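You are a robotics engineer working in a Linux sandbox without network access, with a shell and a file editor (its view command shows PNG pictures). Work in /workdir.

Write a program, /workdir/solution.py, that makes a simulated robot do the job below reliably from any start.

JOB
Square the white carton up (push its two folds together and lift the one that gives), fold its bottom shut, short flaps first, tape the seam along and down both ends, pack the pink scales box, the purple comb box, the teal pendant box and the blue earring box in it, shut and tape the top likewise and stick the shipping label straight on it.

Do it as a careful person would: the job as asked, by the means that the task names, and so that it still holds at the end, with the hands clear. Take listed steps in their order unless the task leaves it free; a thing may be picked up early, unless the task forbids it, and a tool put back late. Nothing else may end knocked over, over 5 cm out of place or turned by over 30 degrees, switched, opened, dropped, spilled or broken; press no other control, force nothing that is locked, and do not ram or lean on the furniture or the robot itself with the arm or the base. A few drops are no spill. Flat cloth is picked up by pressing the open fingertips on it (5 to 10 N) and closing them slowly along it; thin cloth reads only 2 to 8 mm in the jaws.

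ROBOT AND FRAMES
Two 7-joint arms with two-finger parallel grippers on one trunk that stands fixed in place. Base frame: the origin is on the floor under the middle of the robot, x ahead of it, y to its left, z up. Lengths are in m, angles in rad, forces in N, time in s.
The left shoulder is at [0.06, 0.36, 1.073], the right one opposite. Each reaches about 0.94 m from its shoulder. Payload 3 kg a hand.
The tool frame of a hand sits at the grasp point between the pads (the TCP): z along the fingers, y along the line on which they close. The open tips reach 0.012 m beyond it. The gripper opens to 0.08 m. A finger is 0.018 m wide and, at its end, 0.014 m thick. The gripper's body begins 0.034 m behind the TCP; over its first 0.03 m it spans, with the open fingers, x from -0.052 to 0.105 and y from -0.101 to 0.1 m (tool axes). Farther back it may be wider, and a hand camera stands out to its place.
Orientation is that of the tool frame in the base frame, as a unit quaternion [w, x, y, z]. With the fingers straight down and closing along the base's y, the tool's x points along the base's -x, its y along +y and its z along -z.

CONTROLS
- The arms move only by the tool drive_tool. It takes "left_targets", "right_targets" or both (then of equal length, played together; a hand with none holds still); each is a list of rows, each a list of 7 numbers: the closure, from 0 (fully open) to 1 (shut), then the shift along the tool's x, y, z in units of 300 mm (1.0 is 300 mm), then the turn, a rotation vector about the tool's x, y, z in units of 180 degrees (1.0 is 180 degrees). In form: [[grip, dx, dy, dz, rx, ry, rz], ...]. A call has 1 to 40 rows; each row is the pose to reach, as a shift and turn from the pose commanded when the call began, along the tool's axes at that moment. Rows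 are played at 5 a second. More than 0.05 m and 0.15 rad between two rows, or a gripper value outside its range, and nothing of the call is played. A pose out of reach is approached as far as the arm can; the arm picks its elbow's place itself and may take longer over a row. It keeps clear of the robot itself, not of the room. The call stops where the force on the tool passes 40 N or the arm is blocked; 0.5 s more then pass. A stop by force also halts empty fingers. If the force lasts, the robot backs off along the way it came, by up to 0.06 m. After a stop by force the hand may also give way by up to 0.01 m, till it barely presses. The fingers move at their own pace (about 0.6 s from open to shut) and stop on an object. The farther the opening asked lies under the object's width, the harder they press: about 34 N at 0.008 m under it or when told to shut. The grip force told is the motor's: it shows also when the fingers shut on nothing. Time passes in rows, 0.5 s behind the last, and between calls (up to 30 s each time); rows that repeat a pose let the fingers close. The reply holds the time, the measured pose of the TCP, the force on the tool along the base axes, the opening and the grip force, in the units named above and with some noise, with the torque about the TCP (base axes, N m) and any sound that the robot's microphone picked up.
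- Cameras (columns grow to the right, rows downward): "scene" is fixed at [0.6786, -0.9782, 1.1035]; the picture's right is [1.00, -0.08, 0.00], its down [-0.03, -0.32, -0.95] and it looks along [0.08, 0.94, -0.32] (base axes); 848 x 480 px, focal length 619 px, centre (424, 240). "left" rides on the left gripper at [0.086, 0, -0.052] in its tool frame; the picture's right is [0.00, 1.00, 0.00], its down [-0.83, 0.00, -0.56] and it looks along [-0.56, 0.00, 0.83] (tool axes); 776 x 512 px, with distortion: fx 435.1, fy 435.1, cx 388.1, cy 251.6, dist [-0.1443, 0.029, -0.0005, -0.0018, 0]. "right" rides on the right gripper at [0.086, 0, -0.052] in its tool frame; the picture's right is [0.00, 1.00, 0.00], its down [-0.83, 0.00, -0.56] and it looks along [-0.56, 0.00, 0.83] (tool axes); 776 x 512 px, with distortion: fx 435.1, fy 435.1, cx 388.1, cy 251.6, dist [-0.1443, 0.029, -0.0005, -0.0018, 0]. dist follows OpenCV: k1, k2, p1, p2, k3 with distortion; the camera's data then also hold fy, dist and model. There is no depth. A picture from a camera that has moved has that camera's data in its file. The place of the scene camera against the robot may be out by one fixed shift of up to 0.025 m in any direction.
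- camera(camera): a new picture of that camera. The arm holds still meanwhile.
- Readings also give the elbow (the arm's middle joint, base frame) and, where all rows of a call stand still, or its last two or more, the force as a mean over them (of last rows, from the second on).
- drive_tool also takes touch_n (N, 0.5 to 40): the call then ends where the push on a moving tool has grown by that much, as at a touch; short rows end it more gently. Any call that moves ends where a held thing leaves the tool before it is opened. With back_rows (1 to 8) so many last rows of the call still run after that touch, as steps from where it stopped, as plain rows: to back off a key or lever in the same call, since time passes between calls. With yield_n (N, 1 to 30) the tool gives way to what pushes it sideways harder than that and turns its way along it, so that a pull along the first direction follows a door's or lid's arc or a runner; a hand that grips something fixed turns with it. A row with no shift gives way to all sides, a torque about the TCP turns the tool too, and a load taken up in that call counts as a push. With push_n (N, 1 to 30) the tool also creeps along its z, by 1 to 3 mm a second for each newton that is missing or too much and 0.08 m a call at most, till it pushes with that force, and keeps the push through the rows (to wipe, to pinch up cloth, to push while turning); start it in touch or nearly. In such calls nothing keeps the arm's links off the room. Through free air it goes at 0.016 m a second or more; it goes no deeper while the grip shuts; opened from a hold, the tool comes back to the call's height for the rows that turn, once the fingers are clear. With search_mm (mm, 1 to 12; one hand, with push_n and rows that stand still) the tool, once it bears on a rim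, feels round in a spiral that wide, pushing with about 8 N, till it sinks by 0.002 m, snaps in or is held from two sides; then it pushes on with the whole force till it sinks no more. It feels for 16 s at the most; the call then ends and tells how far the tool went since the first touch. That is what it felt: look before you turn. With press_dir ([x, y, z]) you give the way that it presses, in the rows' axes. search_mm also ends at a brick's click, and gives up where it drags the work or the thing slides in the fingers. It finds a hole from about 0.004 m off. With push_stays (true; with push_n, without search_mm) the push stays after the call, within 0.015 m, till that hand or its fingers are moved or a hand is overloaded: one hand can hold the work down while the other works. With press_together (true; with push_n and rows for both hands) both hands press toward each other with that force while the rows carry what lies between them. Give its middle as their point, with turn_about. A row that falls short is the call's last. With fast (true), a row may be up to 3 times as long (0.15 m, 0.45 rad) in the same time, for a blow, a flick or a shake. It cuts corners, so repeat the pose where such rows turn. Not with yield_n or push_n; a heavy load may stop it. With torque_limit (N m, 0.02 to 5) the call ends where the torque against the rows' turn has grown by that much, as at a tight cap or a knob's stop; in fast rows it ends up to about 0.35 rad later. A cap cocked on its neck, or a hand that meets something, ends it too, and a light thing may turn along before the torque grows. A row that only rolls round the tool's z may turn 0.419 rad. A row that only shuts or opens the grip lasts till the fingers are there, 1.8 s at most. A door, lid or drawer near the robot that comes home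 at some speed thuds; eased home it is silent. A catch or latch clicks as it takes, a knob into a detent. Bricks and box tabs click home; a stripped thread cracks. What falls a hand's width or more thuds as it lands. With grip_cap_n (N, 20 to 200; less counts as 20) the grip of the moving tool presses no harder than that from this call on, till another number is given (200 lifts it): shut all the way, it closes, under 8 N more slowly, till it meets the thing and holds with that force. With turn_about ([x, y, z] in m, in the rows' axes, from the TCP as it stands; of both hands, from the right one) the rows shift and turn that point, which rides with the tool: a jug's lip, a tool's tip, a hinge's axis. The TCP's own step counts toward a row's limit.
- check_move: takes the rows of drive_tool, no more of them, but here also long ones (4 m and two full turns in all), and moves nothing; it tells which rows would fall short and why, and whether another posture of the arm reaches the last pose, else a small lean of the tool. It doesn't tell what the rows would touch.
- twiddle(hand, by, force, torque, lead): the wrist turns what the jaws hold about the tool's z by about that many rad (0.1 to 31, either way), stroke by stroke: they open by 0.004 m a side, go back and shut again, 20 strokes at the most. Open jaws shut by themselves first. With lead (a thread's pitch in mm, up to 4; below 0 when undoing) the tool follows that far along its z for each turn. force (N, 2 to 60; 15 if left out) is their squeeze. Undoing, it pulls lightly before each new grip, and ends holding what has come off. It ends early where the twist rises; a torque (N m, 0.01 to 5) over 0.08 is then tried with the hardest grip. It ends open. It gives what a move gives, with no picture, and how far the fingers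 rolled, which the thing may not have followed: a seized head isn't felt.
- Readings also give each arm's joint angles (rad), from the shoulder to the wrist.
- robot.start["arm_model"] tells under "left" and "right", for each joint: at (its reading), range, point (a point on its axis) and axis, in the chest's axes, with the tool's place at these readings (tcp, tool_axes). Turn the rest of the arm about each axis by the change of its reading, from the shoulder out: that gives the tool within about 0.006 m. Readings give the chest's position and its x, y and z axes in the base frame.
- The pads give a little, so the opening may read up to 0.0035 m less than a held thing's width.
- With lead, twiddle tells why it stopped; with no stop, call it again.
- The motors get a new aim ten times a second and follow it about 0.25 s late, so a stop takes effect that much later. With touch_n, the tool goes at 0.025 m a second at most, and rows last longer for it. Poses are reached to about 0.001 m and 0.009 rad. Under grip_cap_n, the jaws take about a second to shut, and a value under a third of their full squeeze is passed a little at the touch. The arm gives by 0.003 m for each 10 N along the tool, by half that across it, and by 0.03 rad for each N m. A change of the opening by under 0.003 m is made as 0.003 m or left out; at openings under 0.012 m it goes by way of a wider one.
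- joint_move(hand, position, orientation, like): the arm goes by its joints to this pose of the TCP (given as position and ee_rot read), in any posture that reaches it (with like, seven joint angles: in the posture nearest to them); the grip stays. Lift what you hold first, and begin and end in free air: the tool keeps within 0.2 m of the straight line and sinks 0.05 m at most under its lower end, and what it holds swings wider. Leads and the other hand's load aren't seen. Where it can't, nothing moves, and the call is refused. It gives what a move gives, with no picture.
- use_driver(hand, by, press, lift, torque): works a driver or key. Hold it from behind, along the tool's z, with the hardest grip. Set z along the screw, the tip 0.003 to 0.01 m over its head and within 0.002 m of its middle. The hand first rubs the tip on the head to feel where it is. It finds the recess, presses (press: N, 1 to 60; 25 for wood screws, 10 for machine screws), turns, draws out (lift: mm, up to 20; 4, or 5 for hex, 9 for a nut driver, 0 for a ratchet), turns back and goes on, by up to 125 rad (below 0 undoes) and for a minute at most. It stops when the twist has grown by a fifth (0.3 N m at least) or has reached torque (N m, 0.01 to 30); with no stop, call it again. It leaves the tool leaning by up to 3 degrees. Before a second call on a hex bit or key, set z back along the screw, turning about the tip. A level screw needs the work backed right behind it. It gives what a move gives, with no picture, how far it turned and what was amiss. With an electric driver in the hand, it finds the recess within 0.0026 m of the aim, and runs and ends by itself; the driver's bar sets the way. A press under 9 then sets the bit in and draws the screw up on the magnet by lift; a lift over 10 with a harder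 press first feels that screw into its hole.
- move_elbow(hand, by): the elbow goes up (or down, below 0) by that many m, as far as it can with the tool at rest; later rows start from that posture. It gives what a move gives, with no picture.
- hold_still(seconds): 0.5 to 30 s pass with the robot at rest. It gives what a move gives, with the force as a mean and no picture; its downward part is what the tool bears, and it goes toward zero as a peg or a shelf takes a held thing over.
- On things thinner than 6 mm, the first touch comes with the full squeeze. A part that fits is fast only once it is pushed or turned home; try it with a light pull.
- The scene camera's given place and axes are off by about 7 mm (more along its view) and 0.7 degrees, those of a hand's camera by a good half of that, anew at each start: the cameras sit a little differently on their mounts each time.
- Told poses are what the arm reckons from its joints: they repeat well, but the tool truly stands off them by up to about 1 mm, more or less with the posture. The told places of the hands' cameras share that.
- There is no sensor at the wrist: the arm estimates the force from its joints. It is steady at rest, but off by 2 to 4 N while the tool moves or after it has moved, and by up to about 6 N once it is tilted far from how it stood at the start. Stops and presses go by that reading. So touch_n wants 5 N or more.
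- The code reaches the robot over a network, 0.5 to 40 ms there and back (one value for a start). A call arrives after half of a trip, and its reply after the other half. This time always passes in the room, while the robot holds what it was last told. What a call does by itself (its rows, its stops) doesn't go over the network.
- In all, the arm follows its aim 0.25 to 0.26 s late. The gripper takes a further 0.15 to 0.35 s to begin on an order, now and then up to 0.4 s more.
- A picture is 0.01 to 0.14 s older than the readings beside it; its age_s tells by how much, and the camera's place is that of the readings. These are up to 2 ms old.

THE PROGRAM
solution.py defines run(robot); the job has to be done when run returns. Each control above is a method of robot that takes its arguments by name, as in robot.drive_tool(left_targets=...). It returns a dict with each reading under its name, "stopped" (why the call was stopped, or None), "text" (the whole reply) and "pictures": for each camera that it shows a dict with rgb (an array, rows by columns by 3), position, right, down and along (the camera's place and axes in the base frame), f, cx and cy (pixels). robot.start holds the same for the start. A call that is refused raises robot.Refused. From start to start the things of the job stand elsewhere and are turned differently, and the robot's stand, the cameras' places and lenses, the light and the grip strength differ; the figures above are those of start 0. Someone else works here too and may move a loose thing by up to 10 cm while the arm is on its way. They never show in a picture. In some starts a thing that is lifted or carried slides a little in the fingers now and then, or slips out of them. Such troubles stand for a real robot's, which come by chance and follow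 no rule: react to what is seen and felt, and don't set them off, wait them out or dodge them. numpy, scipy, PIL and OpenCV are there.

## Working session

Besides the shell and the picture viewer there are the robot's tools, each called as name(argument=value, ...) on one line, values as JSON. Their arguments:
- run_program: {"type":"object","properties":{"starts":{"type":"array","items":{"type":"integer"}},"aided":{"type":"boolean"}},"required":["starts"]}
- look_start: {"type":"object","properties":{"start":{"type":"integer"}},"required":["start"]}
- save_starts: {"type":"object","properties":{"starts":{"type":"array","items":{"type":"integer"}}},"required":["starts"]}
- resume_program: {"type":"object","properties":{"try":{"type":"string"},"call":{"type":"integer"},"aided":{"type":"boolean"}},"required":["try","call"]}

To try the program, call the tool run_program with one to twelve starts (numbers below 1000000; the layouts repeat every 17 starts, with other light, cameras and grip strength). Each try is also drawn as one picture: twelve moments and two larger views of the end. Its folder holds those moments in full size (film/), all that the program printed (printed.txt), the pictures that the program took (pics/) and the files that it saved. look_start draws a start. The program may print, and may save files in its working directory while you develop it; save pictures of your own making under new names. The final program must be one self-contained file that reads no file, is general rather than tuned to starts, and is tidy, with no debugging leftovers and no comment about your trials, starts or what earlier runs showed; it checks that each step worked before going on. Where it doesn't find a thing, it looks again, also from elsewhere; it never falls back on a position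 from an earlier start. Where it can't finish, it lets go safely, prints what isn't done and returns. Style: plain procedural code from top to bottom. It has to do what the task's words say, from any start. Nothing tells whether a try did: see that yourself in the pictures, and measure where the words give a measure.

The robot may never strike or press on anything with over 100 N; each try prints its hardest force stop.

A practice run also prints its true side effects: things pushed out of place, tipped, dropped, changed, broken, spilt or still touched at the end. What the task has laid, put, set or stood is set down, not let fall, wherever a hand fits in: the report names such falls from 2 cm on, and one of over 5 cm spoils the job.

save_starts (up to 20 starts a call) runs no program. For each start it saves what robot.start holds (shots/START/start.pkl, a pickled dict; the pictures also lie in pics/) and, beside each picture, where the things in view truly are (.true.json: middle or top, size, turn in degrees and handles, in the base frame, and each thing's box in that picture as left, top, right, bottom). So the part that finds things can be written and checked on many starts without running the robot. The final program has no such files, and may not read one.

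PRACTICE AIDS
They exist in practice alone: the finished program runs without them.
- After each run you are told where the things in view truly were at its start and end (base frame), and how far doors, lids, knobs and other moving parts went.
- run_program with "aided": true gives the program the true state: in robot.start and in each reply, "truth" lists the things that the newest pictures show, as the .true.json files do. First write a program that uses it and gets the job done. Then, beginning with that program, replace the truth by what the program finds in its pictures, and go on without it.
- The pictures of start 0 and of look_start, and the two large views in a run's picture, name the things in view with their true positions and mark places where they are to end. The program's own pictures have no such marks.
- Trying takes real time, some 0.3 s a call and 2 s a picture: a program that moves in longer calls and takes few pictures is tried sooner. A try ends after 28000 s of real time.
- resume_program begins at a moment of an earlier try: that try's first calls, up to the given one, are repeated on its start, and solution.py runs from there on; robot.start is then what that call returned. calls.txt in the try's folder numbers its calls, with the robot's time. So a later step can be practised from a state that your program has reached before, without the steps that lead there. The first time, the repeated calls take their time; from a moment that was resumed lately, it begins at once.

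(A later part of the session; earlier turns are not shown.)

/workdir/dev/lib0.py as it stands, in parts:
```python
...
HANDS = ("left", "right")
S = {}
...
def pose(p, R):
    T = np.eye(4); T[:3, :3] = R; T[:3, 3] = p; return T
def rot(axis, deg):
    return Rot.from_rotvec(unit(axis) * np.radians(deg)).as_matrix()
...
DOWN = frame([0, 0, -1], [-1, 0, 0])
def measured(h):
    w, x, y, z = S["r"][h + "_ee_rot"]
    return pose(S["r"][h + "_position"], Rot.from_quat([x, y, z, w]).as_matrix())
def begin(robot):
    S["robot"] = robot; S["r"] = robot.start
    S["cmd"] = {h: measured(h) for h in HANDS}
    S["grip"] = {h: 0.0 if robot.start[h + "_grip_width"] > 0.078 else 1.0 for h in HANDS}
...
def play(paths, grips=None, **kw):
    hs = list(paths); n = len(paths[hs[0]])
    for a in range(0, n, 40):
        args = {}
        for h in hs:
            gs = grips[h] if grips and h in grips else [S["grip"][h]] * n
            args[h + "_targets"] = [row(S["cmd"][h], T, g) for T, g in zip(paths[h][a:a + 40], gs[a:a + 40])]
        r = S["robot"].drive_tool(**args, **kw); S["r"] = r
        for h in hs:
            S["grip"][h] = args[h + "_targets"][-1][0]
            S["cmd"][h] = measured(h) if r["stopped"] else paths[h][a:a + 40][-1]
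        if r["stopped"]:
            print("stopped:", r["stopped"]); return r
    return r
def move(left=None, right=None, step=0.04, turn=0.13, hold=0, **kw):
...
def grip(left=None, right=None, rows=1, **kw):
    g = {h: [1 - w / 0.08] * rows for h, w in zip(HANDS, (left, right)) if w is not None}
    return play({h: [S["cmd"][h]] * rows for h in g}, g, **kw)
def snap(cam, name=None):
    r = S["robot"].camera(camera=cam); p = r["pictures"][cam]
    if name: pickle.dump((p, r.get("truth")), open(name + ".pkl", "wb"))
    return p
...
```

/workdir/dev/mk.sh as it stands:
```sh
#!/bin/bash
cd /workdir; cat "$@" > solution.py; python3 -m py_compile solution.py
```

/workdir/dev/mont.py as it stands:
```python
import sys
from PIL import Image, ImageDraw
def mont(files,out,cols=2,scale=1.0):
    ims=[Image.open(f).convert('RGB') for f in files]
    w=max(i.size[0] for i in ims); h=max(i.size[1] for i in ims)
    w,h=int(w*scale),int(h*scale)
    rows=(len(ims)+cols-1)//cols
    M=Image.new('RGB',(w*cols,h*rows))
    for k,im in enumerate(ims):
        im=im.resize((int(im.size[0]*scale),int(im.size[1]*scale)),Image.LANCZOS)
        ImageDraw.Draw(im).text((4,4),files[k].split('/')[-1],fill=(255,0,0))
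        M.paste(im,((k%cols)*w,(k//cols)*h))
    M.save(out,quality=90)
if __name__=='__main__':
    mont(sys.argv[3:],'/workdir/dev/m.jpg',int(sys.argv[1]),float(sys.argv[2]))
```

View /workdir/dev/a.png

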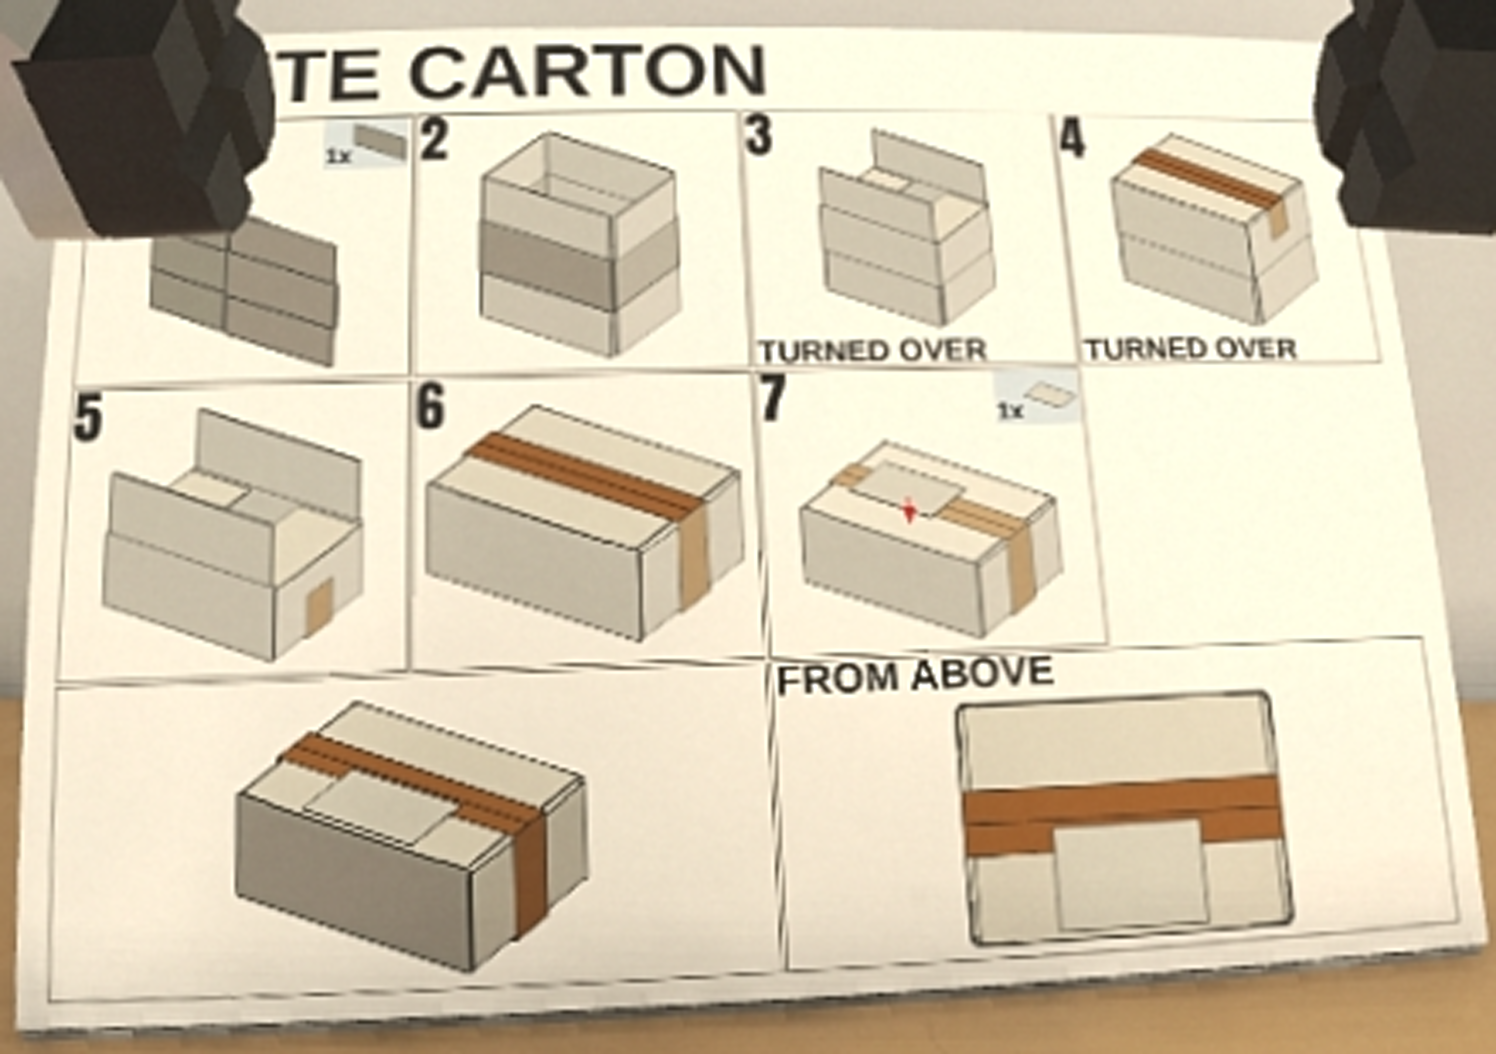

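View /workdir/dev/b.jpg

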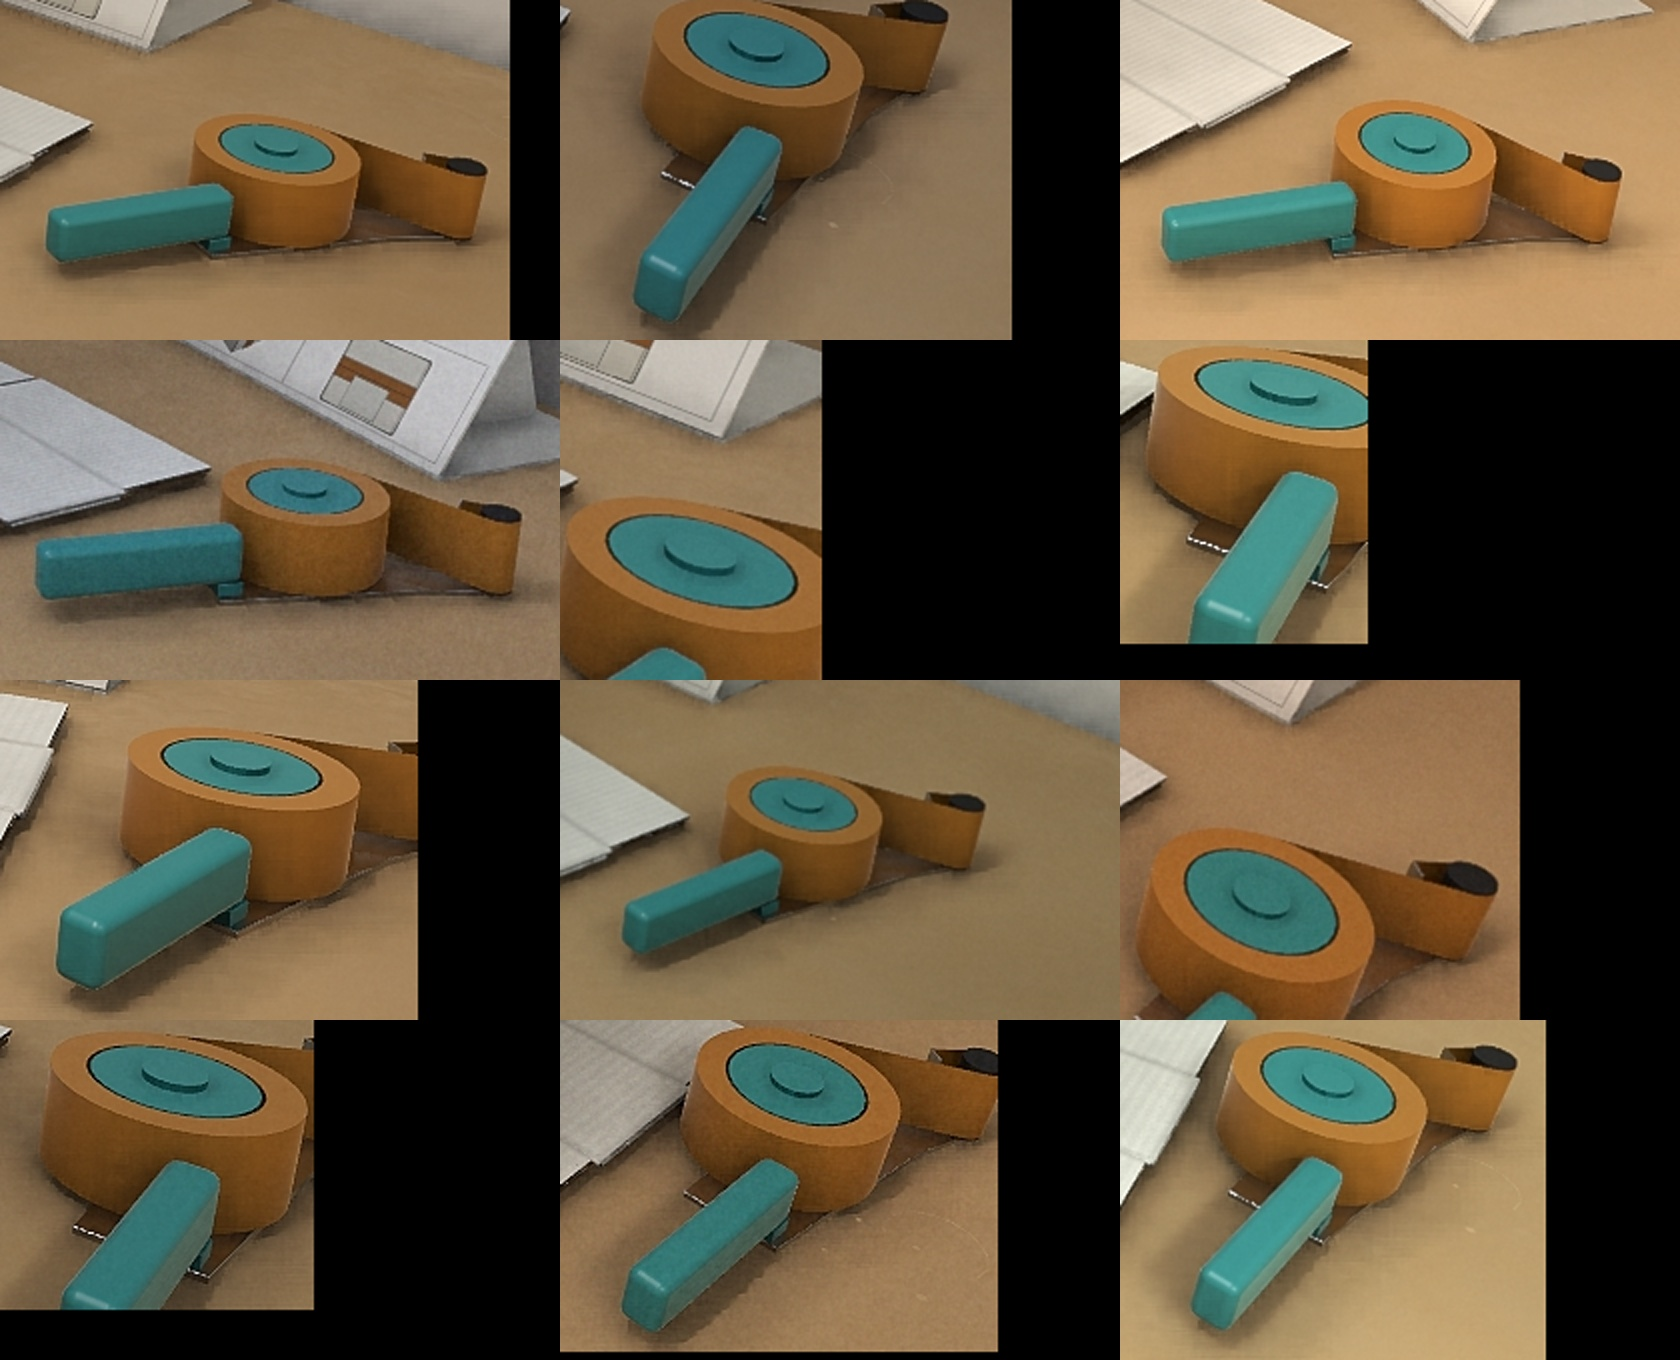

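```bash
cd /workdir; cat > dev/tools.py <<'E'
import numpy as np, cv2, json, pickle
from scipy.spatial.transform import Rotation as Rot
def load(path):
    p=json.load(open(path.replace('.png','.json'))); p['rgb']=cv2.imread(path)[...,::-1].copy(); return p
def proj(p,P):
    P=np.asarray(P,float); d=P-np.asarray(p['position'])
    z=d@np.asarray(p['along']); zz=np.where(z>1e-3,z,np.nan)
    x=d@np.asarray(p['right'])/zz; y=d@np.asarray(p['down'])/zz
    if 'dist' in p:
        k1,k2,p1,p2,k3=p['dist']; r2=x*x+y*y; r2=np.where(r2>2.2,np.nan,r2)
        k=1+k1*r2+k2*r2*r2+k3*r2**3
        x,y=x*k+2*p1*x*y+p2*(r2+2*x*x),y*k+p1*(r2+2*y*y)+2*p2*x*y
    return np.stack([p['cx']+p['f']*x,p['cy']+p.get('fy',p['f'])*y],-1)
def ray(p,uv):
    uv=np.asarray(uv,float).reshape(-1,1,2)
    K=np.array([[p['f'],0,p['cx']],[0,p.get('fy',p['f']),p['cy']],[0,0,1]])
    n=cv2.undistortPointsIter(uv,K,np.array(p.get('dist',[0]*5),float),None,None,(3,30,1e-9)).reshape(-1,2)
    d=n[:,:1]*p['right']+n[:,1:]*p['down']+np.asarray(p['along'])
    return d/np.linalg.norm(d,axis=1,keepdims=True)
def onz(p,uv,z):
    d=ray(p,uv); o=np.asarray(p['position']); return o+d*((z-o[2])/d[:,2])[:,None]
def tri(obs):
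    A=np.zeros((3,3));b=np.zeros(3)
    for p,uv in obs:
        d=ray(p,uv)[0];M=np.eye(3)-np.outer(d,d);A+=M;b+=M@np.asarray(p['position'])
    return np.linalg.solve(A,b)
def ortho(p,z,x0,x1,y0,y1,res):
    xs=np.arange(x1,x0,-res); ys=np.arange(y1,y0,-res)
    X,Y=np.meshgrid(xs,ys,indexing='ij')
    uv=proj(p,np.stack([X,Y,np.full_like(X,z)],-1)); uv=np.nan_to_num(uv,nan=-10).astype(np.float32)
    return cv2.remap(p['rgb'],uv[...,0],uv[...,1],cv2.INTER_LINEAR)
def grid(im,x0,x1,y0,y1,res,g=0.1):
    im=im.copy()
    for x in np.arange(np.ceil(x0/g)*g,x1,g):
        v=int(round((x1-x)/res)); im[min(v,im.shape[0]-1),::3]=(255,0,0); cv2.putText(im,'%.2f'%x,(0,v),0,0.35,(255,255,0))
    for y in np.arange(np.ceil(y0/g)*g,y1,g):
        u=int(round((y1-y)/res)); im[::3,min(u,im.shape[1]-1)]=(255,0,0); cv2.putText(im,'%.2f'%y,(u,10),0,0.35,(255,255,0))
    return im
def save(path,im): cv2.imwrite(path,np.ascontiguousarray(im[...,::-1]))
E
python3 -c "
import sys; sys.path.insert(0,'dev')
from tools import *
B=(0.42,1.12,-0.85,0.55,0.0022)
out=[]
for i in range(17):
    o=ortho(load(f'shots/{i}/pics/000_scene.png'),0.74,*B)
    l=ortho(load(f'shots/{i}/pics/000_left.png'),0.74,*B)
    r=ortho(load(f'shots/{i}/pics/000_right.png'),0.74,*B)
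    u=int(0.55/0.0022)
    a=r.copy(); a[:,:u]=l[:,:u]
    a=np.where((a.sum(-1)>0)[...,None],a,o)
    a=grid(a,*B); cv2.putText(a,str(i),(30,40),0,1,(255,255,255),2); out.append(a)
out.append(out[0]*0)
save('dev/a.jpg',np.vstack([np.hstack(out[i:i+3]) for i in range(0,18,3)]))
"
```

```text
(no output)
```

View /workdir/dev/a.jpg

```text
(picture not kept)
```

```bash
cd /workdir; cat > dev/kin.py <<'E'
import numpy as np, pickle
from scipy.spatial.transform import Rotation as Rot
ST=pickle.load(open('/workdir/shots/0/start.pkl','rb')); AM=ST['arm_model']; CH=np.array([0,0,1.073])
def rod(a,t):
    K=np.array([[0,-a[2],a[1]],[a[2],0,-a[0]],[-a[1],a[0],0]]); return np.eye(3)+np.sin(t)*K+(1-np.cos(t))*K@K
M={h:dict(at=np.array(m['at']),rng=np.array(m['range']),pt=np.array(m['point'])+CH,ax=np.array([np.array(a)/np.linalg.norm(a) for a in m['axis']]),tcp=np.array(m['tcp'])+CH,R=Rot.from_matrix(np.array(m['tool_axes']).T).as_matrix()) for h,m in AM.items()}
def fk(h,q):
    m=M[h]; R=np.eye(3); t=np.zeros(3); P=[];A=[]
    for i in range(7):
        P.append(R@m['pt'][i]+t); A.append(R@m['ax'][i])
        Ri=rod(m['ax'][i],q[i]-m['at'][i]); t=t+R@(m['pt'][i]-Ri@m['pt'][i]); R=R@Ri
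    T=np.eye(4); T[:3,:3]=R@m['R']; T[:3,3]=R@m['tcp']+t
    return T,np.array(P),np.array(A)
def ik(h,T,q,it=60,mid=0.0):
    m=M[h]; q=np.array(q,float); lo,hi=m['rng'].T
    for k in range(it):
        F,P,A=fk(h,q)
        e=np.r_[T[:3,3]-F[:3,3],0.3*Rot.from_matrix(T[:3,:3]@F[:3,:3].T).as_rotvec()]
        if np.linalg.norm(e)<2e-4 and k>2: break
        J=np.vstack([np.cross(A,F[:3,3]-P).T,0.3*A.T])
        n=np.linalg.norm(e); e2=e*min(1,0.08/max(n,1e-9))
        w=np.ones(7)
        for _ in range(3):
            Jw=J*w; Ji=Jw.T@np.linalg.inv(Jw@Jw.T+1e-4*np.eye(6)); dq=w*(Ji@e2)
            bad=((q+dq<lo)|(q+dq>hi))&(w>0)
            if not bad.any(): break
            w[bad]=0
        s=(q-(lo+hi)/2)/((hi-lo)/2); g=-mid*s**5
        dq+=g-np.linalg.pinv(J,1e-3)@(J@g)
        q=np.clip(q+dq,lo,hi)
    return q,np.linalg.norm(e)
def between(A,B,s):
    w=Rot.from_matrix(A[:3,:3].T@B[:3,:3]).as_rotvec(); T=np.eye(4)
    T[:3,3]=A[:3,3]+s*(B[:3,3]-A[:3,3]); T[:3,:3]=A[:3,:3]@Rot.from_rotvec(s*w).as_matrix(); return T
def follow(h,Ts,q=None,verbose=True):
    q=M[h]['at'] if q is None else q; out=[]
    for T in Ts:
        A=fk(h,q)[0]; worst=0
        n=int(max(np.linalg.norm(A[:3,3]-T[:3,3])/0.05,Rot.from_matrix(A[:3,:3].T@T[:3,:3]).magnitude()/0.2))+1
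        for i in range(n):
            q,e=ik(h,between(A,T,(i+1)/n),q,25,0.15); worst=max(worst,e)
        lo,hi=M[h]['rng'].T
        if verbose: print(h,np.round(T[:3,3],3),'err %.3f worst %.3f'%(e,worst),np.round(q,2),'margin %.2f j%d'%(np.minimum(q-lo,hi-q).min(),np.minimum(q-lo,hi-q).argmin()+1))
        out.append((q,e))
    return out
if __name__=='__main__':
    print(fk('left',[0.298, 0.862, 0.077, 1.127, -0.065, 1.159, 0.374])[0])
    print(fk('right',[0.485, 0.585, -0.239, 1.733, -0.358, 0.215, 0.656])[0])
E
python3 dev/kin.py
cat > dev/p_sq.py <<'E'
def truth(show=True):
    r = S["robot"].camera(camera="scene"); T = {t["name"]: t for t in r["truth"]}
    if show:
        c = T.get("white carton", {})
        print("  truth", c.get("centre"), c.get("yaw"), c.get("tilt"), {k[13:].replace(" flap", "").replace("bottom", "b").replace("top", "t"): t["now"] for k, t in T.items() if "now" in t})
    return T
def st(tag=""):
    r = S["r"]
    print(tag, "t %.1f" % r["t"], *["| %s %s F %s w %.4f" % (h[0], r[h + "_position"], r[h + "_contact_force"], r[h + "_grip_width"]) for h in HANDS], [l for l in r["text"].split("\n") if not l.startswith(("left_", "right_", "chest", "t:", "left joints", "right joints", "truth"))])
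def run(robot):
    begin(robot)
    T = {t["name"]: t for t in robot.start["truth"]}
    c = np.array(T["white carton"]["centre"]); a = T["white carton"]["yaw"] + 90
    C = pose([c[0], c[1], 0.74], rot([0, 0, 1], a))
    def P(x, y, z, R): return C @ pose([x, y, z], R)
    RL = rot([1, 0, 0], -8) @ rot([0, 0, 1], -90) @ DOWN
    RR = rot([1, 0, 0], 10) @ rot([0, 0, 1], 90) @ DOWN
    grip(left=0, right=0)
    move(left=P(0, 0.14, 0.12, RL), right=P(0, -0.315, 0.12, RR)); st("above")
    move(left=P(0, 0.14, 0.03, RL), right=P(0, -0.315, 0.03, RR)); st("low")
    move(right=P(0, -0.315, 0.0, RR), touch_n=6, step=0.005); st("table r")
    move(left=P(0, 0.14, 0.0, RL), touch_n=6, step=0.005); st("table l")
    move(left=P(0, 0.14, 0.015, RL), right=P(0, -0.315, 0.015, RR)); st("up")
    snap("left"); snap("right")
    for y in np.arange(-0.305, -0.28, 0.003):
        move(right=P(0, y, 0.015, RR), hold=2); st("push %.3f" % y)
        if S["r"]["right_contact_force"][1] < -12: break
    truth()
    y0 = y + 0.12
    for th in [2, 4, 6, 10, 15, 25]:
        t = np.radians(th)
        move(right=P(0, -0.12 + y0 * np.cos(t), 0.015 - y0 * np.sin(t), RR), hold=2, step=0.005); st("lift %d" % th)
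    truth(); snap("right")
E
dev/mk.sh dev/lib0.py dev/p_sq.py
```

```text
[[-9.99993941e-01  4.17196416e-04 -3.45586459e-03  7.79638159e-01]
 [ 4.08712176e-04  9.99996902e-01  2.45536938e-03  1.00566549e-01]
 [ 3.45687826e-03  2.45394205e-03 -9.99991014e-01  9.29063420e-01]
 [ 0.00000000e+00  0.00000000e+00  0.00000000e+00  1.00000000e+00]]
[[-7.86165209e-01  3.96419081e-03  6.18003680e-01  7.99481826e-01]
 [ 3.70658901e-04  9.99982272e-01 -5.94287951e-03 -1.41460369e-01]
 [-6.18016283e-01 -4.44301655e-03 -7.86152742e-01  9.77996439e-01]
 [ 0.00000000e+00  0.00000000e+00  0.00000000e+00  1.00000000e+00]]
```

run_program(starts=[9], aided=true)

```text
start 9: the program ran to its end; ended at 30 s after 26 calls; force stops 0; side effects: parcel right is still touched; parcel back is still touched; parcel left is still touched; picture: runs/003_start9/film.png
truly, at the start (base frame, m): white carton middle [0.725, -0.065, 0.742], turned -90.0 degrees; pink scales box middle [0.586, 0.123, 0.756], turned 176.0 degrees; white carton inside top [0.68, -0.065, 0.828], turned -90.0 degrees; purple comb box middle [0.718, 0.169, 0.752], turned 80.0 degrees; teal pendant box middle [0.59, 0.364, 0.754], turned -85.0 degrees; blue earring box middle [0.723, 0.354, 0.755], turned 147.0 degrees; shipping label middle [0.83, 0.17, 0.815], turned -90.0 degrees; white carton back bottom flap middle [0.631, -0.235, 0.752], turned to 0.0 degrees (shut 90.0, open 0.0); white carton right bottom flap middle [0.635, -0.27, 0.745], turned to -0.0 degrees (shut 90.0, open 0.0); white carton front bottom flap middle [0.631, -0.065, 0.742], turned to 0.0 degrees (shut 90.0, open 0.0); white carton left bottom flap middle [0.635, -0.03, 0.749], turned to 0.0 degrees (shut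 90.0, open 0.0); white carton back wall middle [0.725, -0.235, 0.752], turned to 178.0 degrees (shut 90.0, open 0.0); white carton right wall middle [0.725, -0.271, 0.745], turned to 2.0 degrees (shut 90.0, open 0.0); white carton left wall middle [0.725, -0.03, 0.749], turned to 2.0 degrees (shut 90.0, open 0.0); white carton back top flap middle [0.819, -0.235, 0.752], turned to 0.0 degrees (shut 90.0, open 0.0); white carton right top flap middle [0.815, -0.27, 0.745], turned to -0.0 degrees (shut 90.0, open 0.0)
truly, at the end (base frame, m): white carton middle [0.726, -0.051, 0.742], turned -90.0 degrees; pink scales box middle [0.586, 0.123, 0.756], turned 176.0 degrees; white carton inside top [0.682, -0.051, 0.828], turned -90.0 degrees; purple comb box middle [0.718, 0.169, 0.752], turned 80.0 degrees; teal pendant box middle [0.59, 0.364, 0.754], turned -85.0 degrees; blue earring box middle [0.723, 0.354, 0.755], turned 147.0 degrees; white carton left wall middle [0.726, -0.008, 0.781], turned to 24.8 degrees (shut 90.0, open 0.0); white carton right wall middle [0.726, -0.249, 0.778], turned to 24.8 degrees (shut 90.0, open 0.0); white carton left bottom flap middle [0.637, -0.007, 0.781], turned to 0.0 degrees (shut 90.0, open 0.0); white carton left top flap middle [0.816, -0.008, 0.781], turned to 0.0 degrees (shut 90.0, open 0.0); white carton back wall middle [0.726, -0.205, 0.817], turned to 155.2 degrees (shut 90.0, open 0.0); teal tape gun middle [0.735, -0.451, 0.769], turned -6.0 degrees; white carton right bottom flap middle [0.636, -0.249, 0.778], turned to -0.0 degrees (shut 90.0, open 0.0); white carton right top flap middle [0.816, -0.249, 0.778], turned to -0.0 degrees (shut 90.0, open 0.0); white carton back bottom flap middle [0.632,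 -0.205, 0.817], turned to 0.0 degrees (shut 90.0, open 0.0); white carton front bottom flap middle [0.633, -0.051, 0.742], turned to 0.0 degrees (shut 90.0, open 0.0)
truly, parts that move: white carton back bottom flap turns from 90 (shut) to 0 (open) degrees: 0 at the start, 0 to 0 on the way, 0 at the end; white carton right bottom flap turns from 90 (shut) to 0 (open) degrees: -0 at the start, -0 to -0 on the way, -0 at the end; white carton front bottom flap turns from 90 (shut) to 0 (open) degrees: 0 at the start, 0 to 0 on the way, 0 at the end; white carton left bottom flap turns from 90 (shut) to 0 (open) degrees: 0 at the start, 0 to 0 on the way, 0 at the end; white carton back wall turns from 90 (shut) to 0 (open) degrees: 178 at the start, 155.2 to 178 on the way, 155.2 at the end; white carton right wall turns from 90 (shut) to 0 (open) degrees: 2 at the start, 2 to 24.8 on the way, 24.8 at the end; white carton left wall turns from 90 (shut) to 0 (open) degrees: 2 at the start, 2 to 24.8 on the way, 24.8 at the end; white carton back top flap turns from 90 (shut) to 0 (open) degrees: 0 at the start, 0 to 0 on the way, 0 at the end
, -1.1, 1.3] w 0.0000 | r [0.7254, -0.3806, 0.76] F [-0.3, -2.0, 7.6] w 0.0000 []
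push -0.305 t 10.9 | l [0.7244, 0.0747, 0.7555] F [0.0, -1.1, 1.0] w 0.0000 | r [0.7251, -0.3699, 0.7596] F [-0.3, -1.2, 7.9] w 0.0000 []
push -0.302 t 12.1 | l [0.7245, 0.0748, 0.7555] F [0.1, -1.2, 1.0] w 0.0000 | r [0.725, -0.3684, 0.7598] F [0.2, -4.6, 8.1] w 0.0000 []
push -0.299 t 13.2 | l [0.7244, 0.0749, 0.7555] F [0.1, -1.1, 1.0] w 0.0000 | r [0.7252, -0.3657, 0.7598] F [-1.3, -4.1, 9.1] w 0.0000 []
push -0.296 t 14.4 | l [0.7244, 0.0748, 0.7555] F [0.0, -1.1, 1.1] w 0.0000 | r [0.7253, -0.3615, 0.7602] F [-1.8, -1.7, 8.5] w 0.0000 []
push -0.293 t 15.5 | l [0.7244, 0.0747, 0.7556] F [0.0, -1.1, 1.1] w 0.0000 | r [0.7257, -0.3606, 0.7599] F [-1.9, -4.6, 9.3] w 0.0000 []
push -0.290 t 16.6 | l [0.7245, 0.0751, 0.7555] F [0.0, 0.1, 0.3] w 0.0000 | r [0.7253, -0.3564, 0.76] F [-1.4, -2.8, 7.9] w 0.0000 []
push -0.287 t 17.8 | l [0.7245, 0.076, 0.7553] F [0.2, 2.4, 0.5] w 0.0000 | r [0.7253, -0.355, 0.7599] F [-1.8, -7.0, 8.3] w 0.0000 []
push -0.284 t 18.9 | l [0.725, 0.0772, 0.755] F [0.8, 4.5, 0.3] w 0.0000 | r [0.7253, -0.3539, 0.7602] F [-1.4, -9.4, 7.9] w 0.0000 []
push -0.281 t 20.1 | l [0.7253, 0.0782, 0.7546] F [-0.1, 6.7, 0.4] w 0.0000 | r [0.7252, -0.3522, 0.76] F [-0.9, -11.4, 7.8] w 0.0000 []
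  truth [0.726, -0.052, 0.742] -90.0 0 {'left wall': 2.0, 'right wall': 2.0, 'left b': 0.0, 'back wall': 178.0, 'left t': 0.0, 'right b': -0.0, 'right t': -0.0, 'front b': 0.0, 'back b': 0.0}
lift 2 t 21.5 | l [0.7255, 0.0793, 0.7548] F [-0.3, 8.5, 0.7] w 0.0000 | r [0.7237, -0.3513, 0.7616] F [-0.6, -10.7, 1.6] w 0.0000 []
lift 4 t 22.8 | l [0.7255, 0.0795, 0.7548] F [-0.2, 8.8, 0.6] w 0.0000 | r [0.7242, -0.3508, 0.7671] F [0.0, -10.5, 0.4] w 0.0000 []
lift 6 t 24.2 | l [0.7256, 0.0797, 0.7548] F [-0.3, 9.2, 0.6] w 0.0000 | r [0.7237, -0.3503, 0.7723] F [0.5, -11.3, 0.3] w 0.0000 []
lift 10 t 25.7 | l [0.7256, 0.0797, 0.7548] F [-0.2, 9.2, 0.7] w 0.0000 | r [0.7243, -0.3486, 0.784] F [-0.8, -11.9, 0.8] w 0.0000 []
lift 15 t 27.3 | l [0.7256, 0.0798, 0.7548] F [-0.1, 9.4, 0.6] w 0.0000 | r [0.7248, -0.3457, 0.7976] F [0.0, -10.9, 1.0] w 0.0000 []
lift 25 t 29.4 | l [0.7256, 0.0802, 0.7545] F [-0.2, 9.8, 0.4] w 0.0000 | r [0.7248, -0.3361, 0.8251] F [0.5, -10.2, 3.1] w 0.0000 []
  truth [0.726, -0.051, 0.742] -90.0 0 {'left wall': 24.8, 'right wall': 24.8, 'left b': 0.0, 'left t': 0.0, 'back wall': 155.2, 'right b': -0.0, 'right t': -0.0, 'back b': 0.0, 'front b': 0.0}
```

```bash
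cd /workdir; head -8 runs/003_start9/printed.txt; ls runs/003_start9/pics
```

```text
above t 4.7 | l [0.7252, 0.0766, 0.8599] F [0.5, 1.2, 0.3] w 0.0000 | r [0.7256, -0.3797, 0.8609] F [0.5, 0.6, 2.7] w 0.0000 []
low t 6.0 | l [0.7248, 0.0747, 0.7701] F [-1.1, 1.1, 0.3] w 0.0000 | r [0.7252, -0.3803, 0.7699] F [1.4, -0.7, -0.6] w 0.0000 []
stopped: stopped in row 4 (right hand): the force on the tool changed by as much as was asked; the commanded pose now lies on the row's line, as far along as the tool got
table r t 7.3 | l [0.7248, 0.0749, 0.7705] F [0.4, 0.4, 1.0] w 0.0000 | r [0.7255, -0.3803, 0.7614] F [-4.0, 1.7, 8.3] w 0.0000 ["stopped in row 4 (right hand): the force on the tool changed by as much as was asked; the commanded pose now lies on the row's line, as far along as the tool got"]
stopped: stopped in row 5 (left hand): the force on the tool changed by as much as was asked; the commanded pose now lies on the row's line, as far along as the tool got
table l t 8.9 | l [0.7251, 0.0753, 0.7531] F [0.6, -0.5, 1.6] w 0.0000 | r [0.7245, -0.38, 0.7617] F [-0.7, 0.2, 2.4] w 0.0000 ["stopped in row 5 (left hand): the force on the tool changed by as much as was asked; the commanded pose now lies on the row's line, as far along as the tool got"]
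up t 9.7 | l [0.7245, 0.0746, 0.7556] F [0.1, -1.1, 1.3] w 0.0000 | r [0.7254, -0.3806, 0.76] F [-0.3, -2.0, 7.6] w 0.0000 []
push -0.305 t 10.9 | l [0.7244, 0.0747, 0.7555] F [0.0, -1.1, 1.0] w 0.0000 | r [0.7251, -0.3699, 0.7596] F [-0.3, -1.2, 7.9] w 0.0000 []
000_left.json
000_left.png
000_right.json
000_right.png
000_scene.json
000_scene.png
008_left.json
008_left.png
009_right.json
009_right.png
021_scene.json
021_scene.png
029_scene.json
029_scene.png
030_right.json
030_right.png
```

View /workdir/runs/003_start9/film.png

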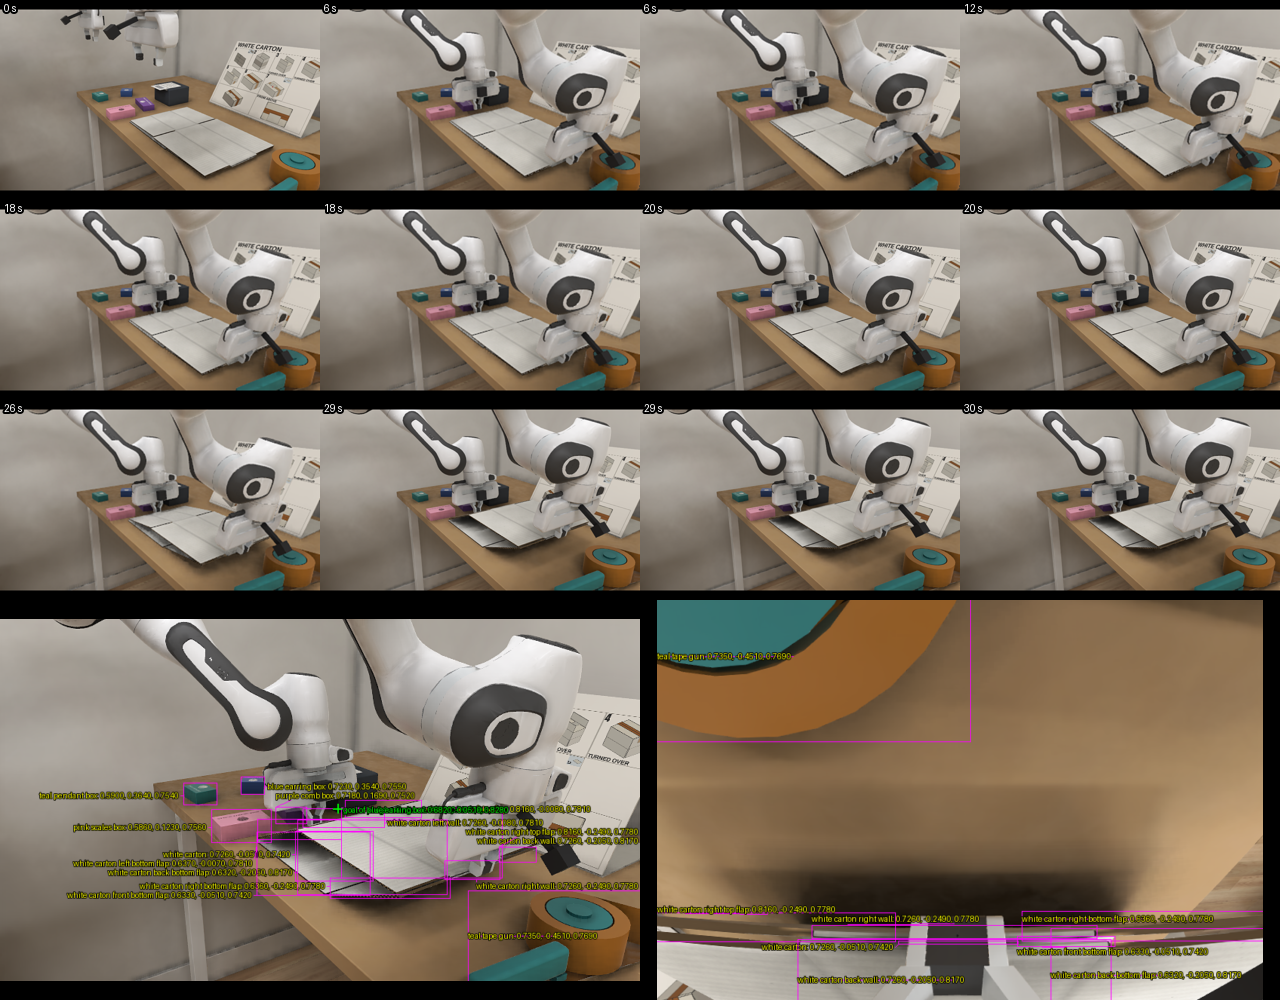

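```bash
cd /workdir; cat > dev/dbg.py <<'E'
LOG = open("log.txt", "w")
def log(*a):
    print(*a, file=LOG, flush=True)
def short(T):
    c = T.get("white carton", {})
    g = T.get("teal tape gun")
    return "%s yaw %s tilt %s %s %s" % (c.get("centre"), c.get("yaw"), c.get("tilt"), " ".join("%s=%s" % ("".join(w[0].upper() if w == "back" else w[0] for w in k.split()[2:4]), t["now"]) for k, t in sorted(T.items()) if "now" in t), "gun %s %s %s" % (g["centre"], g["yaw"], g["tilt"]) if g else "")
def truth(tag="", cam="scene"):
    r = S["robot"].camera(camera=cam); T = {t["name"]: t for t in r.get("truth", [])}
    S["npic"] = S.get("npic", 0) + 1
    p = r["pictures"][cam]; nm = "v%03d_%s_%s" % (S["npic"], cam, tag.replace(" ", "_"))
    cv2.imwrite(nm + ".png", p["rgb"][..., ::-1])
    import json
    json.dump({**{k: (np.asarray(v).tolist()) for k, v in p.items() if k != "rgb"}, "truth": r.get("truth"), "hands": {h: measured(h).tolist() for h in HANDS}}, open(nm + ".json", "w"))
    log("  #%d %s" % (S["npic"], tag), short(T))
    return T
def st(tag="", hands=HANDS):
    r = S["r"]
    log(tag, "t%.0f" % r["t"], *["| %s %s F %s w %.4f" % (h[0], r[h + "_position"], r[h + "_contact_force"], r[h + "_grip_width"]) for h in hands], *[l[:150] for l in r["text"].split("\n") if not l.startswith(("left_", "right_", "chest", "t:", "left joints", "right joints", "truth"))])
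X, Y, Z = np.eye(3)
E
sed -i 's/print("stopped:", r\["stopped"\]); return r/return r/' dev/lib0.py
cat > dev/p_look2.py <<'E'
def run(robot):
    begin(robot)
    P0 = [0.66, -0.60, 1.0]
    move(right=pose(P0, DOWN)); st("a"); truth("hand0")
    move(right=pose(P0, rot(Z, 90) @ DOWN)); st("b"); truth("hand90")
    grip(right=0); truth("hand90c"); grip(right=0.08)
    move(right=pose([0.70, -0.56, 0.95], rot(Y, -25) @ DOWN)); st(); truth("g1", "right")
    move(right=pose([0.86, -0.56, 0.93], rot(Y, -50) @ DOWN)); st(); T = truth("g2", "right")
    log(T.get("teal tape gun"))
    move(right=pose([0.70, -0.56, 0.95], DOWN))
    move(right=pose([0.76, -0.55, 0.775 + 0.06], DOWN)); st(); T = truth("g3", "right")
    log(T.get("teal tape gun"))
E
dev/mk.sh dev/lib0.py dev/dbg.py dev/p_look2.py
```

```text
(no output)
```

run_program(starts=[0], aided=true)

```text
start 0: the program ran to its end; ended at 17 s after 14 calls; force stops 0; side effects: none; picture: runs/004_start0/film.png
truly, at the start (base frame, m): white carton middle [0.72, -0.217, 0.742], turned -93.0 degrees; pink scales box middle [0.696, -0.006, 0.756], turned -88.0 degrees; white carton inside top [0.676, -0.215, 0.828], turned -93.0 degrees; purple comb box middle [0.782, 0.021, 0.752], turned -83.0 degrees; teal pendant box middle [0.607, 0.011, 0.754], turned -93.0 degrees; blue earring box middle [0.684, 0.168, 0.755], turned 101.0 degrees; shipping label middle [0.897, 0.11, 0.815], turned -62.0 degrees; white carton front bottom flap middle [0.627, -0.213, 0.742], turned to 0.0 degrees (shut 90.0, open 0.0); white carton left bottom flap middle [0.632, -0.178, 0.749], turned to 0.0 degrees (shut 90.0, open 0.0); white carton back bottom flap middle [0.619, -0.382, 0.752], turned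 to 0.0 degrees (shut 90.0, open 0.0); white carton right bottom flap middle [0.621, -0.418, 0.745], turned to -0.0 degrees (shut 90.0, open 0.0); white carton left wall middle [0.722, -0.182, 0.749], turned to 2.0 degrees (shut 90.0, open 0.0); white carton back wall middle [0.713, -0.387, 0.752], turned to 178.0 degrees (shut 90.0, open 0.0); white carton right wall middle [0.711, -0.422, 0.745], turned to 2.0 degrees (shut 90.0, open 0.0); white carton left top flap middle [0.812, -0.186, 0.749], turned to 0.0 degrees (shut 90.0, open 0.0); white carton front top flap middle [0.814, -0.221, 0.742], turned to 0.0 degrees (shut 90.0, open 0.0)
truly, at the end (base frame, m): white carton middle [0.72, -0.217, 0.742], turned -93.0 degrees; pink scales box middle [0.696, -0.006, 0.756], turned -88.0 degrees; white carton inside top [0.676, -0.215, 0.828], turned -93.0 degrees; purple comb box middle [0.782, 0.021, 0.752], turned -83.0 degrees; teal pendant box middle [0.607, 0.011, 0.754], turned -93.0 degrees; blue earring box middle [0.684, 0.168, 0.755], turned 101.0 degrees; shipping label middle [0.897, 0.11, 0.815], turned -62.0 degrees; teal tape gun middle [0.855, -0.553, 0.769], turned 4.0 degrees; white carton right top flap middle [0.801, -0.426, 0.745], turned to -0.0 degrees (shut 90.0, open 0.0); white carton right wall middle [0.711, -0.422, 0.745], turned to 2.0 degrees (shut 90.0, open 0.0); white carton back top flap middle [0.806, -0.391, 0.752], turned to 0.0 degrees (shut 90.0, open 0.0); white carton back wall middle [0.713, -0.387, 0.752], turned to 178.0 degrees (shut 90.0, open 0.0); white carton right bottom flap middle [0.621, -0.418, 0.745], turned to -0.0 degrees (shut 90.0, open 0.0); white carton back bottom flap middle [0.619, -0.382, 0.752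], turned to 0.0 degrees (shut 90.0, open 0.0); white carton front top flap middle [0.814, -0.221, 0.742], turned to 0.0 degrees (shut 90.0, open 0.0); white carton front bottom flap middle [0.627, -0.213, 0.742], turned to 0.0 degrees (shut 90.0, open 0.0)
truly, parts that move: white carton front bottom flap turns from 90 (shut) to 0 (open) degrees: 0 at the start, 0 to 0 on the way, 0 at the end; white carton left bottom flap turns from 90 (shut) to 0 (open) degrees: 0 at the start, 0 to 0 on the way, 0 at the end; white carton back bottom flap turns from 90 (shut) to 0 (open) degrees: 0 at the start, 0 to 0 on the way, 0 at the end; white carton right bottom flap turns from 90 (shut) to 0 (open) degrees: -0 at the start, -0 to -0 on the way, -0 at the end; white carton left wall turns from 90 (shut) to 0 (open) degrees: 2 at the start, 2 to 2 on the way, 2 at the end; white carton back wall turns from 90 (shut) to 0 (open) degrees: 178 at the start, 178 to 178 on the way, 178 at the end; white carton right wall turns from 90 (shut) to 0 (open) degrees: 2 at the start, 2 to 2 on the way, 2 at the end; white carton left top flap turns from 90 (shut) to 0 (open) degrees: 0 at the start, 0 to 0 on the way, 0 at the end
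```

```bash
cd /workdir; cat > dev/last.sh <<'E'
#!/bin/bash
ls -d /workdir/runs/* | sort | tail -1
E
chmod +x dev/last.sh; R=$(dev/last.sh); cat $R/log.txt; python3 dev/mont.py 2 1 $R/v*.png
```

```text
a t3 | l [0.5461, 0.174, 1.0226] F [0.3, 0.0, 0.0] w 0.0800 | r [0.6595, -0.6001, 1.0] F [-1.1, -1.6, -1.9] w 0.0800
  #1 hand0 [0.72, -0.217, 0.742] yaw -93.0 tilt 0 Bb=0.0 Bt=0.0 Bw=178.0 rb=-0.0 rt=-0.0 rw=2.0 gun [0.855, -0.553, 0.769] 4.0 0
b t6 | l [0.546, 0.1742, 1.0226] F [0.2, 0.1, 0.1] w 0.0800 | r [0.6603, -0.5999, 0.9999] F [0.1, 0.2, 1.2] w 0.0800
  #2 hand90 [0.72, -0.217, 0.742] yaw -93.0 tilt 0 Bb=0.0 Bt=0.0 Bw=178.0 rb=-0.0 rt=-0.0 rw=2.0 gun [0.855, -0.553, 0.769] 4.0 0
  #3 hand90c [0.72, -0.217, 0.742] yaw -93.0 tilt 0 Bb=0.0 Bt=0.0 Bw=178.0 rb=-0.0 rt=-0.0 rw=2.0 gun [0.855, -0.553, 0.769] 4.0 0
 t12 | l [0.546, 0.1741, 1.0227] F [0.9, 0.4, 0.8] w 0.0800 | r [0.6997, -0.5601, 0.9493] F [-2.4, -1.2, -1.2] w 0.0797
  #4 g1 [0.72, -0.217, 0.742] yaw -93.0 tilt 0 Bb=0.0 Bt=0.0 Bw=178.0 fb=0.0 ft=0.0 rb=-0.0 rt=-0.0 rw=2.0 gun [0.855, -0.553, 0.769] 4.0 0
 t14 | l [0.5461, 0.1742, 1.0227] F [-0.8, -1.7, -0.2] w 0.0800 | r [0.8599, -0.5599, 0.9302] F [-2.5, -2.7, -3.4] w 0.0797
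  #5 g2 [0.72, -0.217, 0.742] yaw -93.0 tilt 0 Bb=0.0 Bt=0.0 Bw=178.0 ft=0.0 lt=0.0 rb=-0.0 rt=-0.0 rw=2.0 gun [0.855, -0.553, 0.769] 4.0 0
{'name': 'teal tape gun', 'centre': [0.855, -0.553, 0.769], 'size': [0.307, 0.125, 0.058], 'yaw': 4.0, 'tilt': 0, 'foot_top_z': [0.74, 0.798], 'handles': [[0.763, -0.576, 0.769]]}
 t17 | l [0.5461, 0.1743, 1.0226] F [0.5, -1.9, -0.5] w 0.0800 | r [0.7598, -0.5495, 0.8337] F [-0.5, -0.6, -2.0] w 0.0797
  #6 g3 [0.72, -0.217, 0.742] yaw -93.0 tilt 0 Bb=0.0 Bt=0.0 Bw=178.0 fb=0.0 ft=0.0 rb=-0.0 rt=-0.0 rw=2.0 gun [0.855, -0.553, 0.769] 4.0 0
{'name': 'teal tape gun', 'centre': [0.855, -0.553, 0.769], 'size': [0.307, 0.125, 0.058], 'yaw': 4.0, 'tilt': 0, 'foot_top_z': [0.74, 0.798], 'handles': [[0.763, -0.576, 0.769]]}
```

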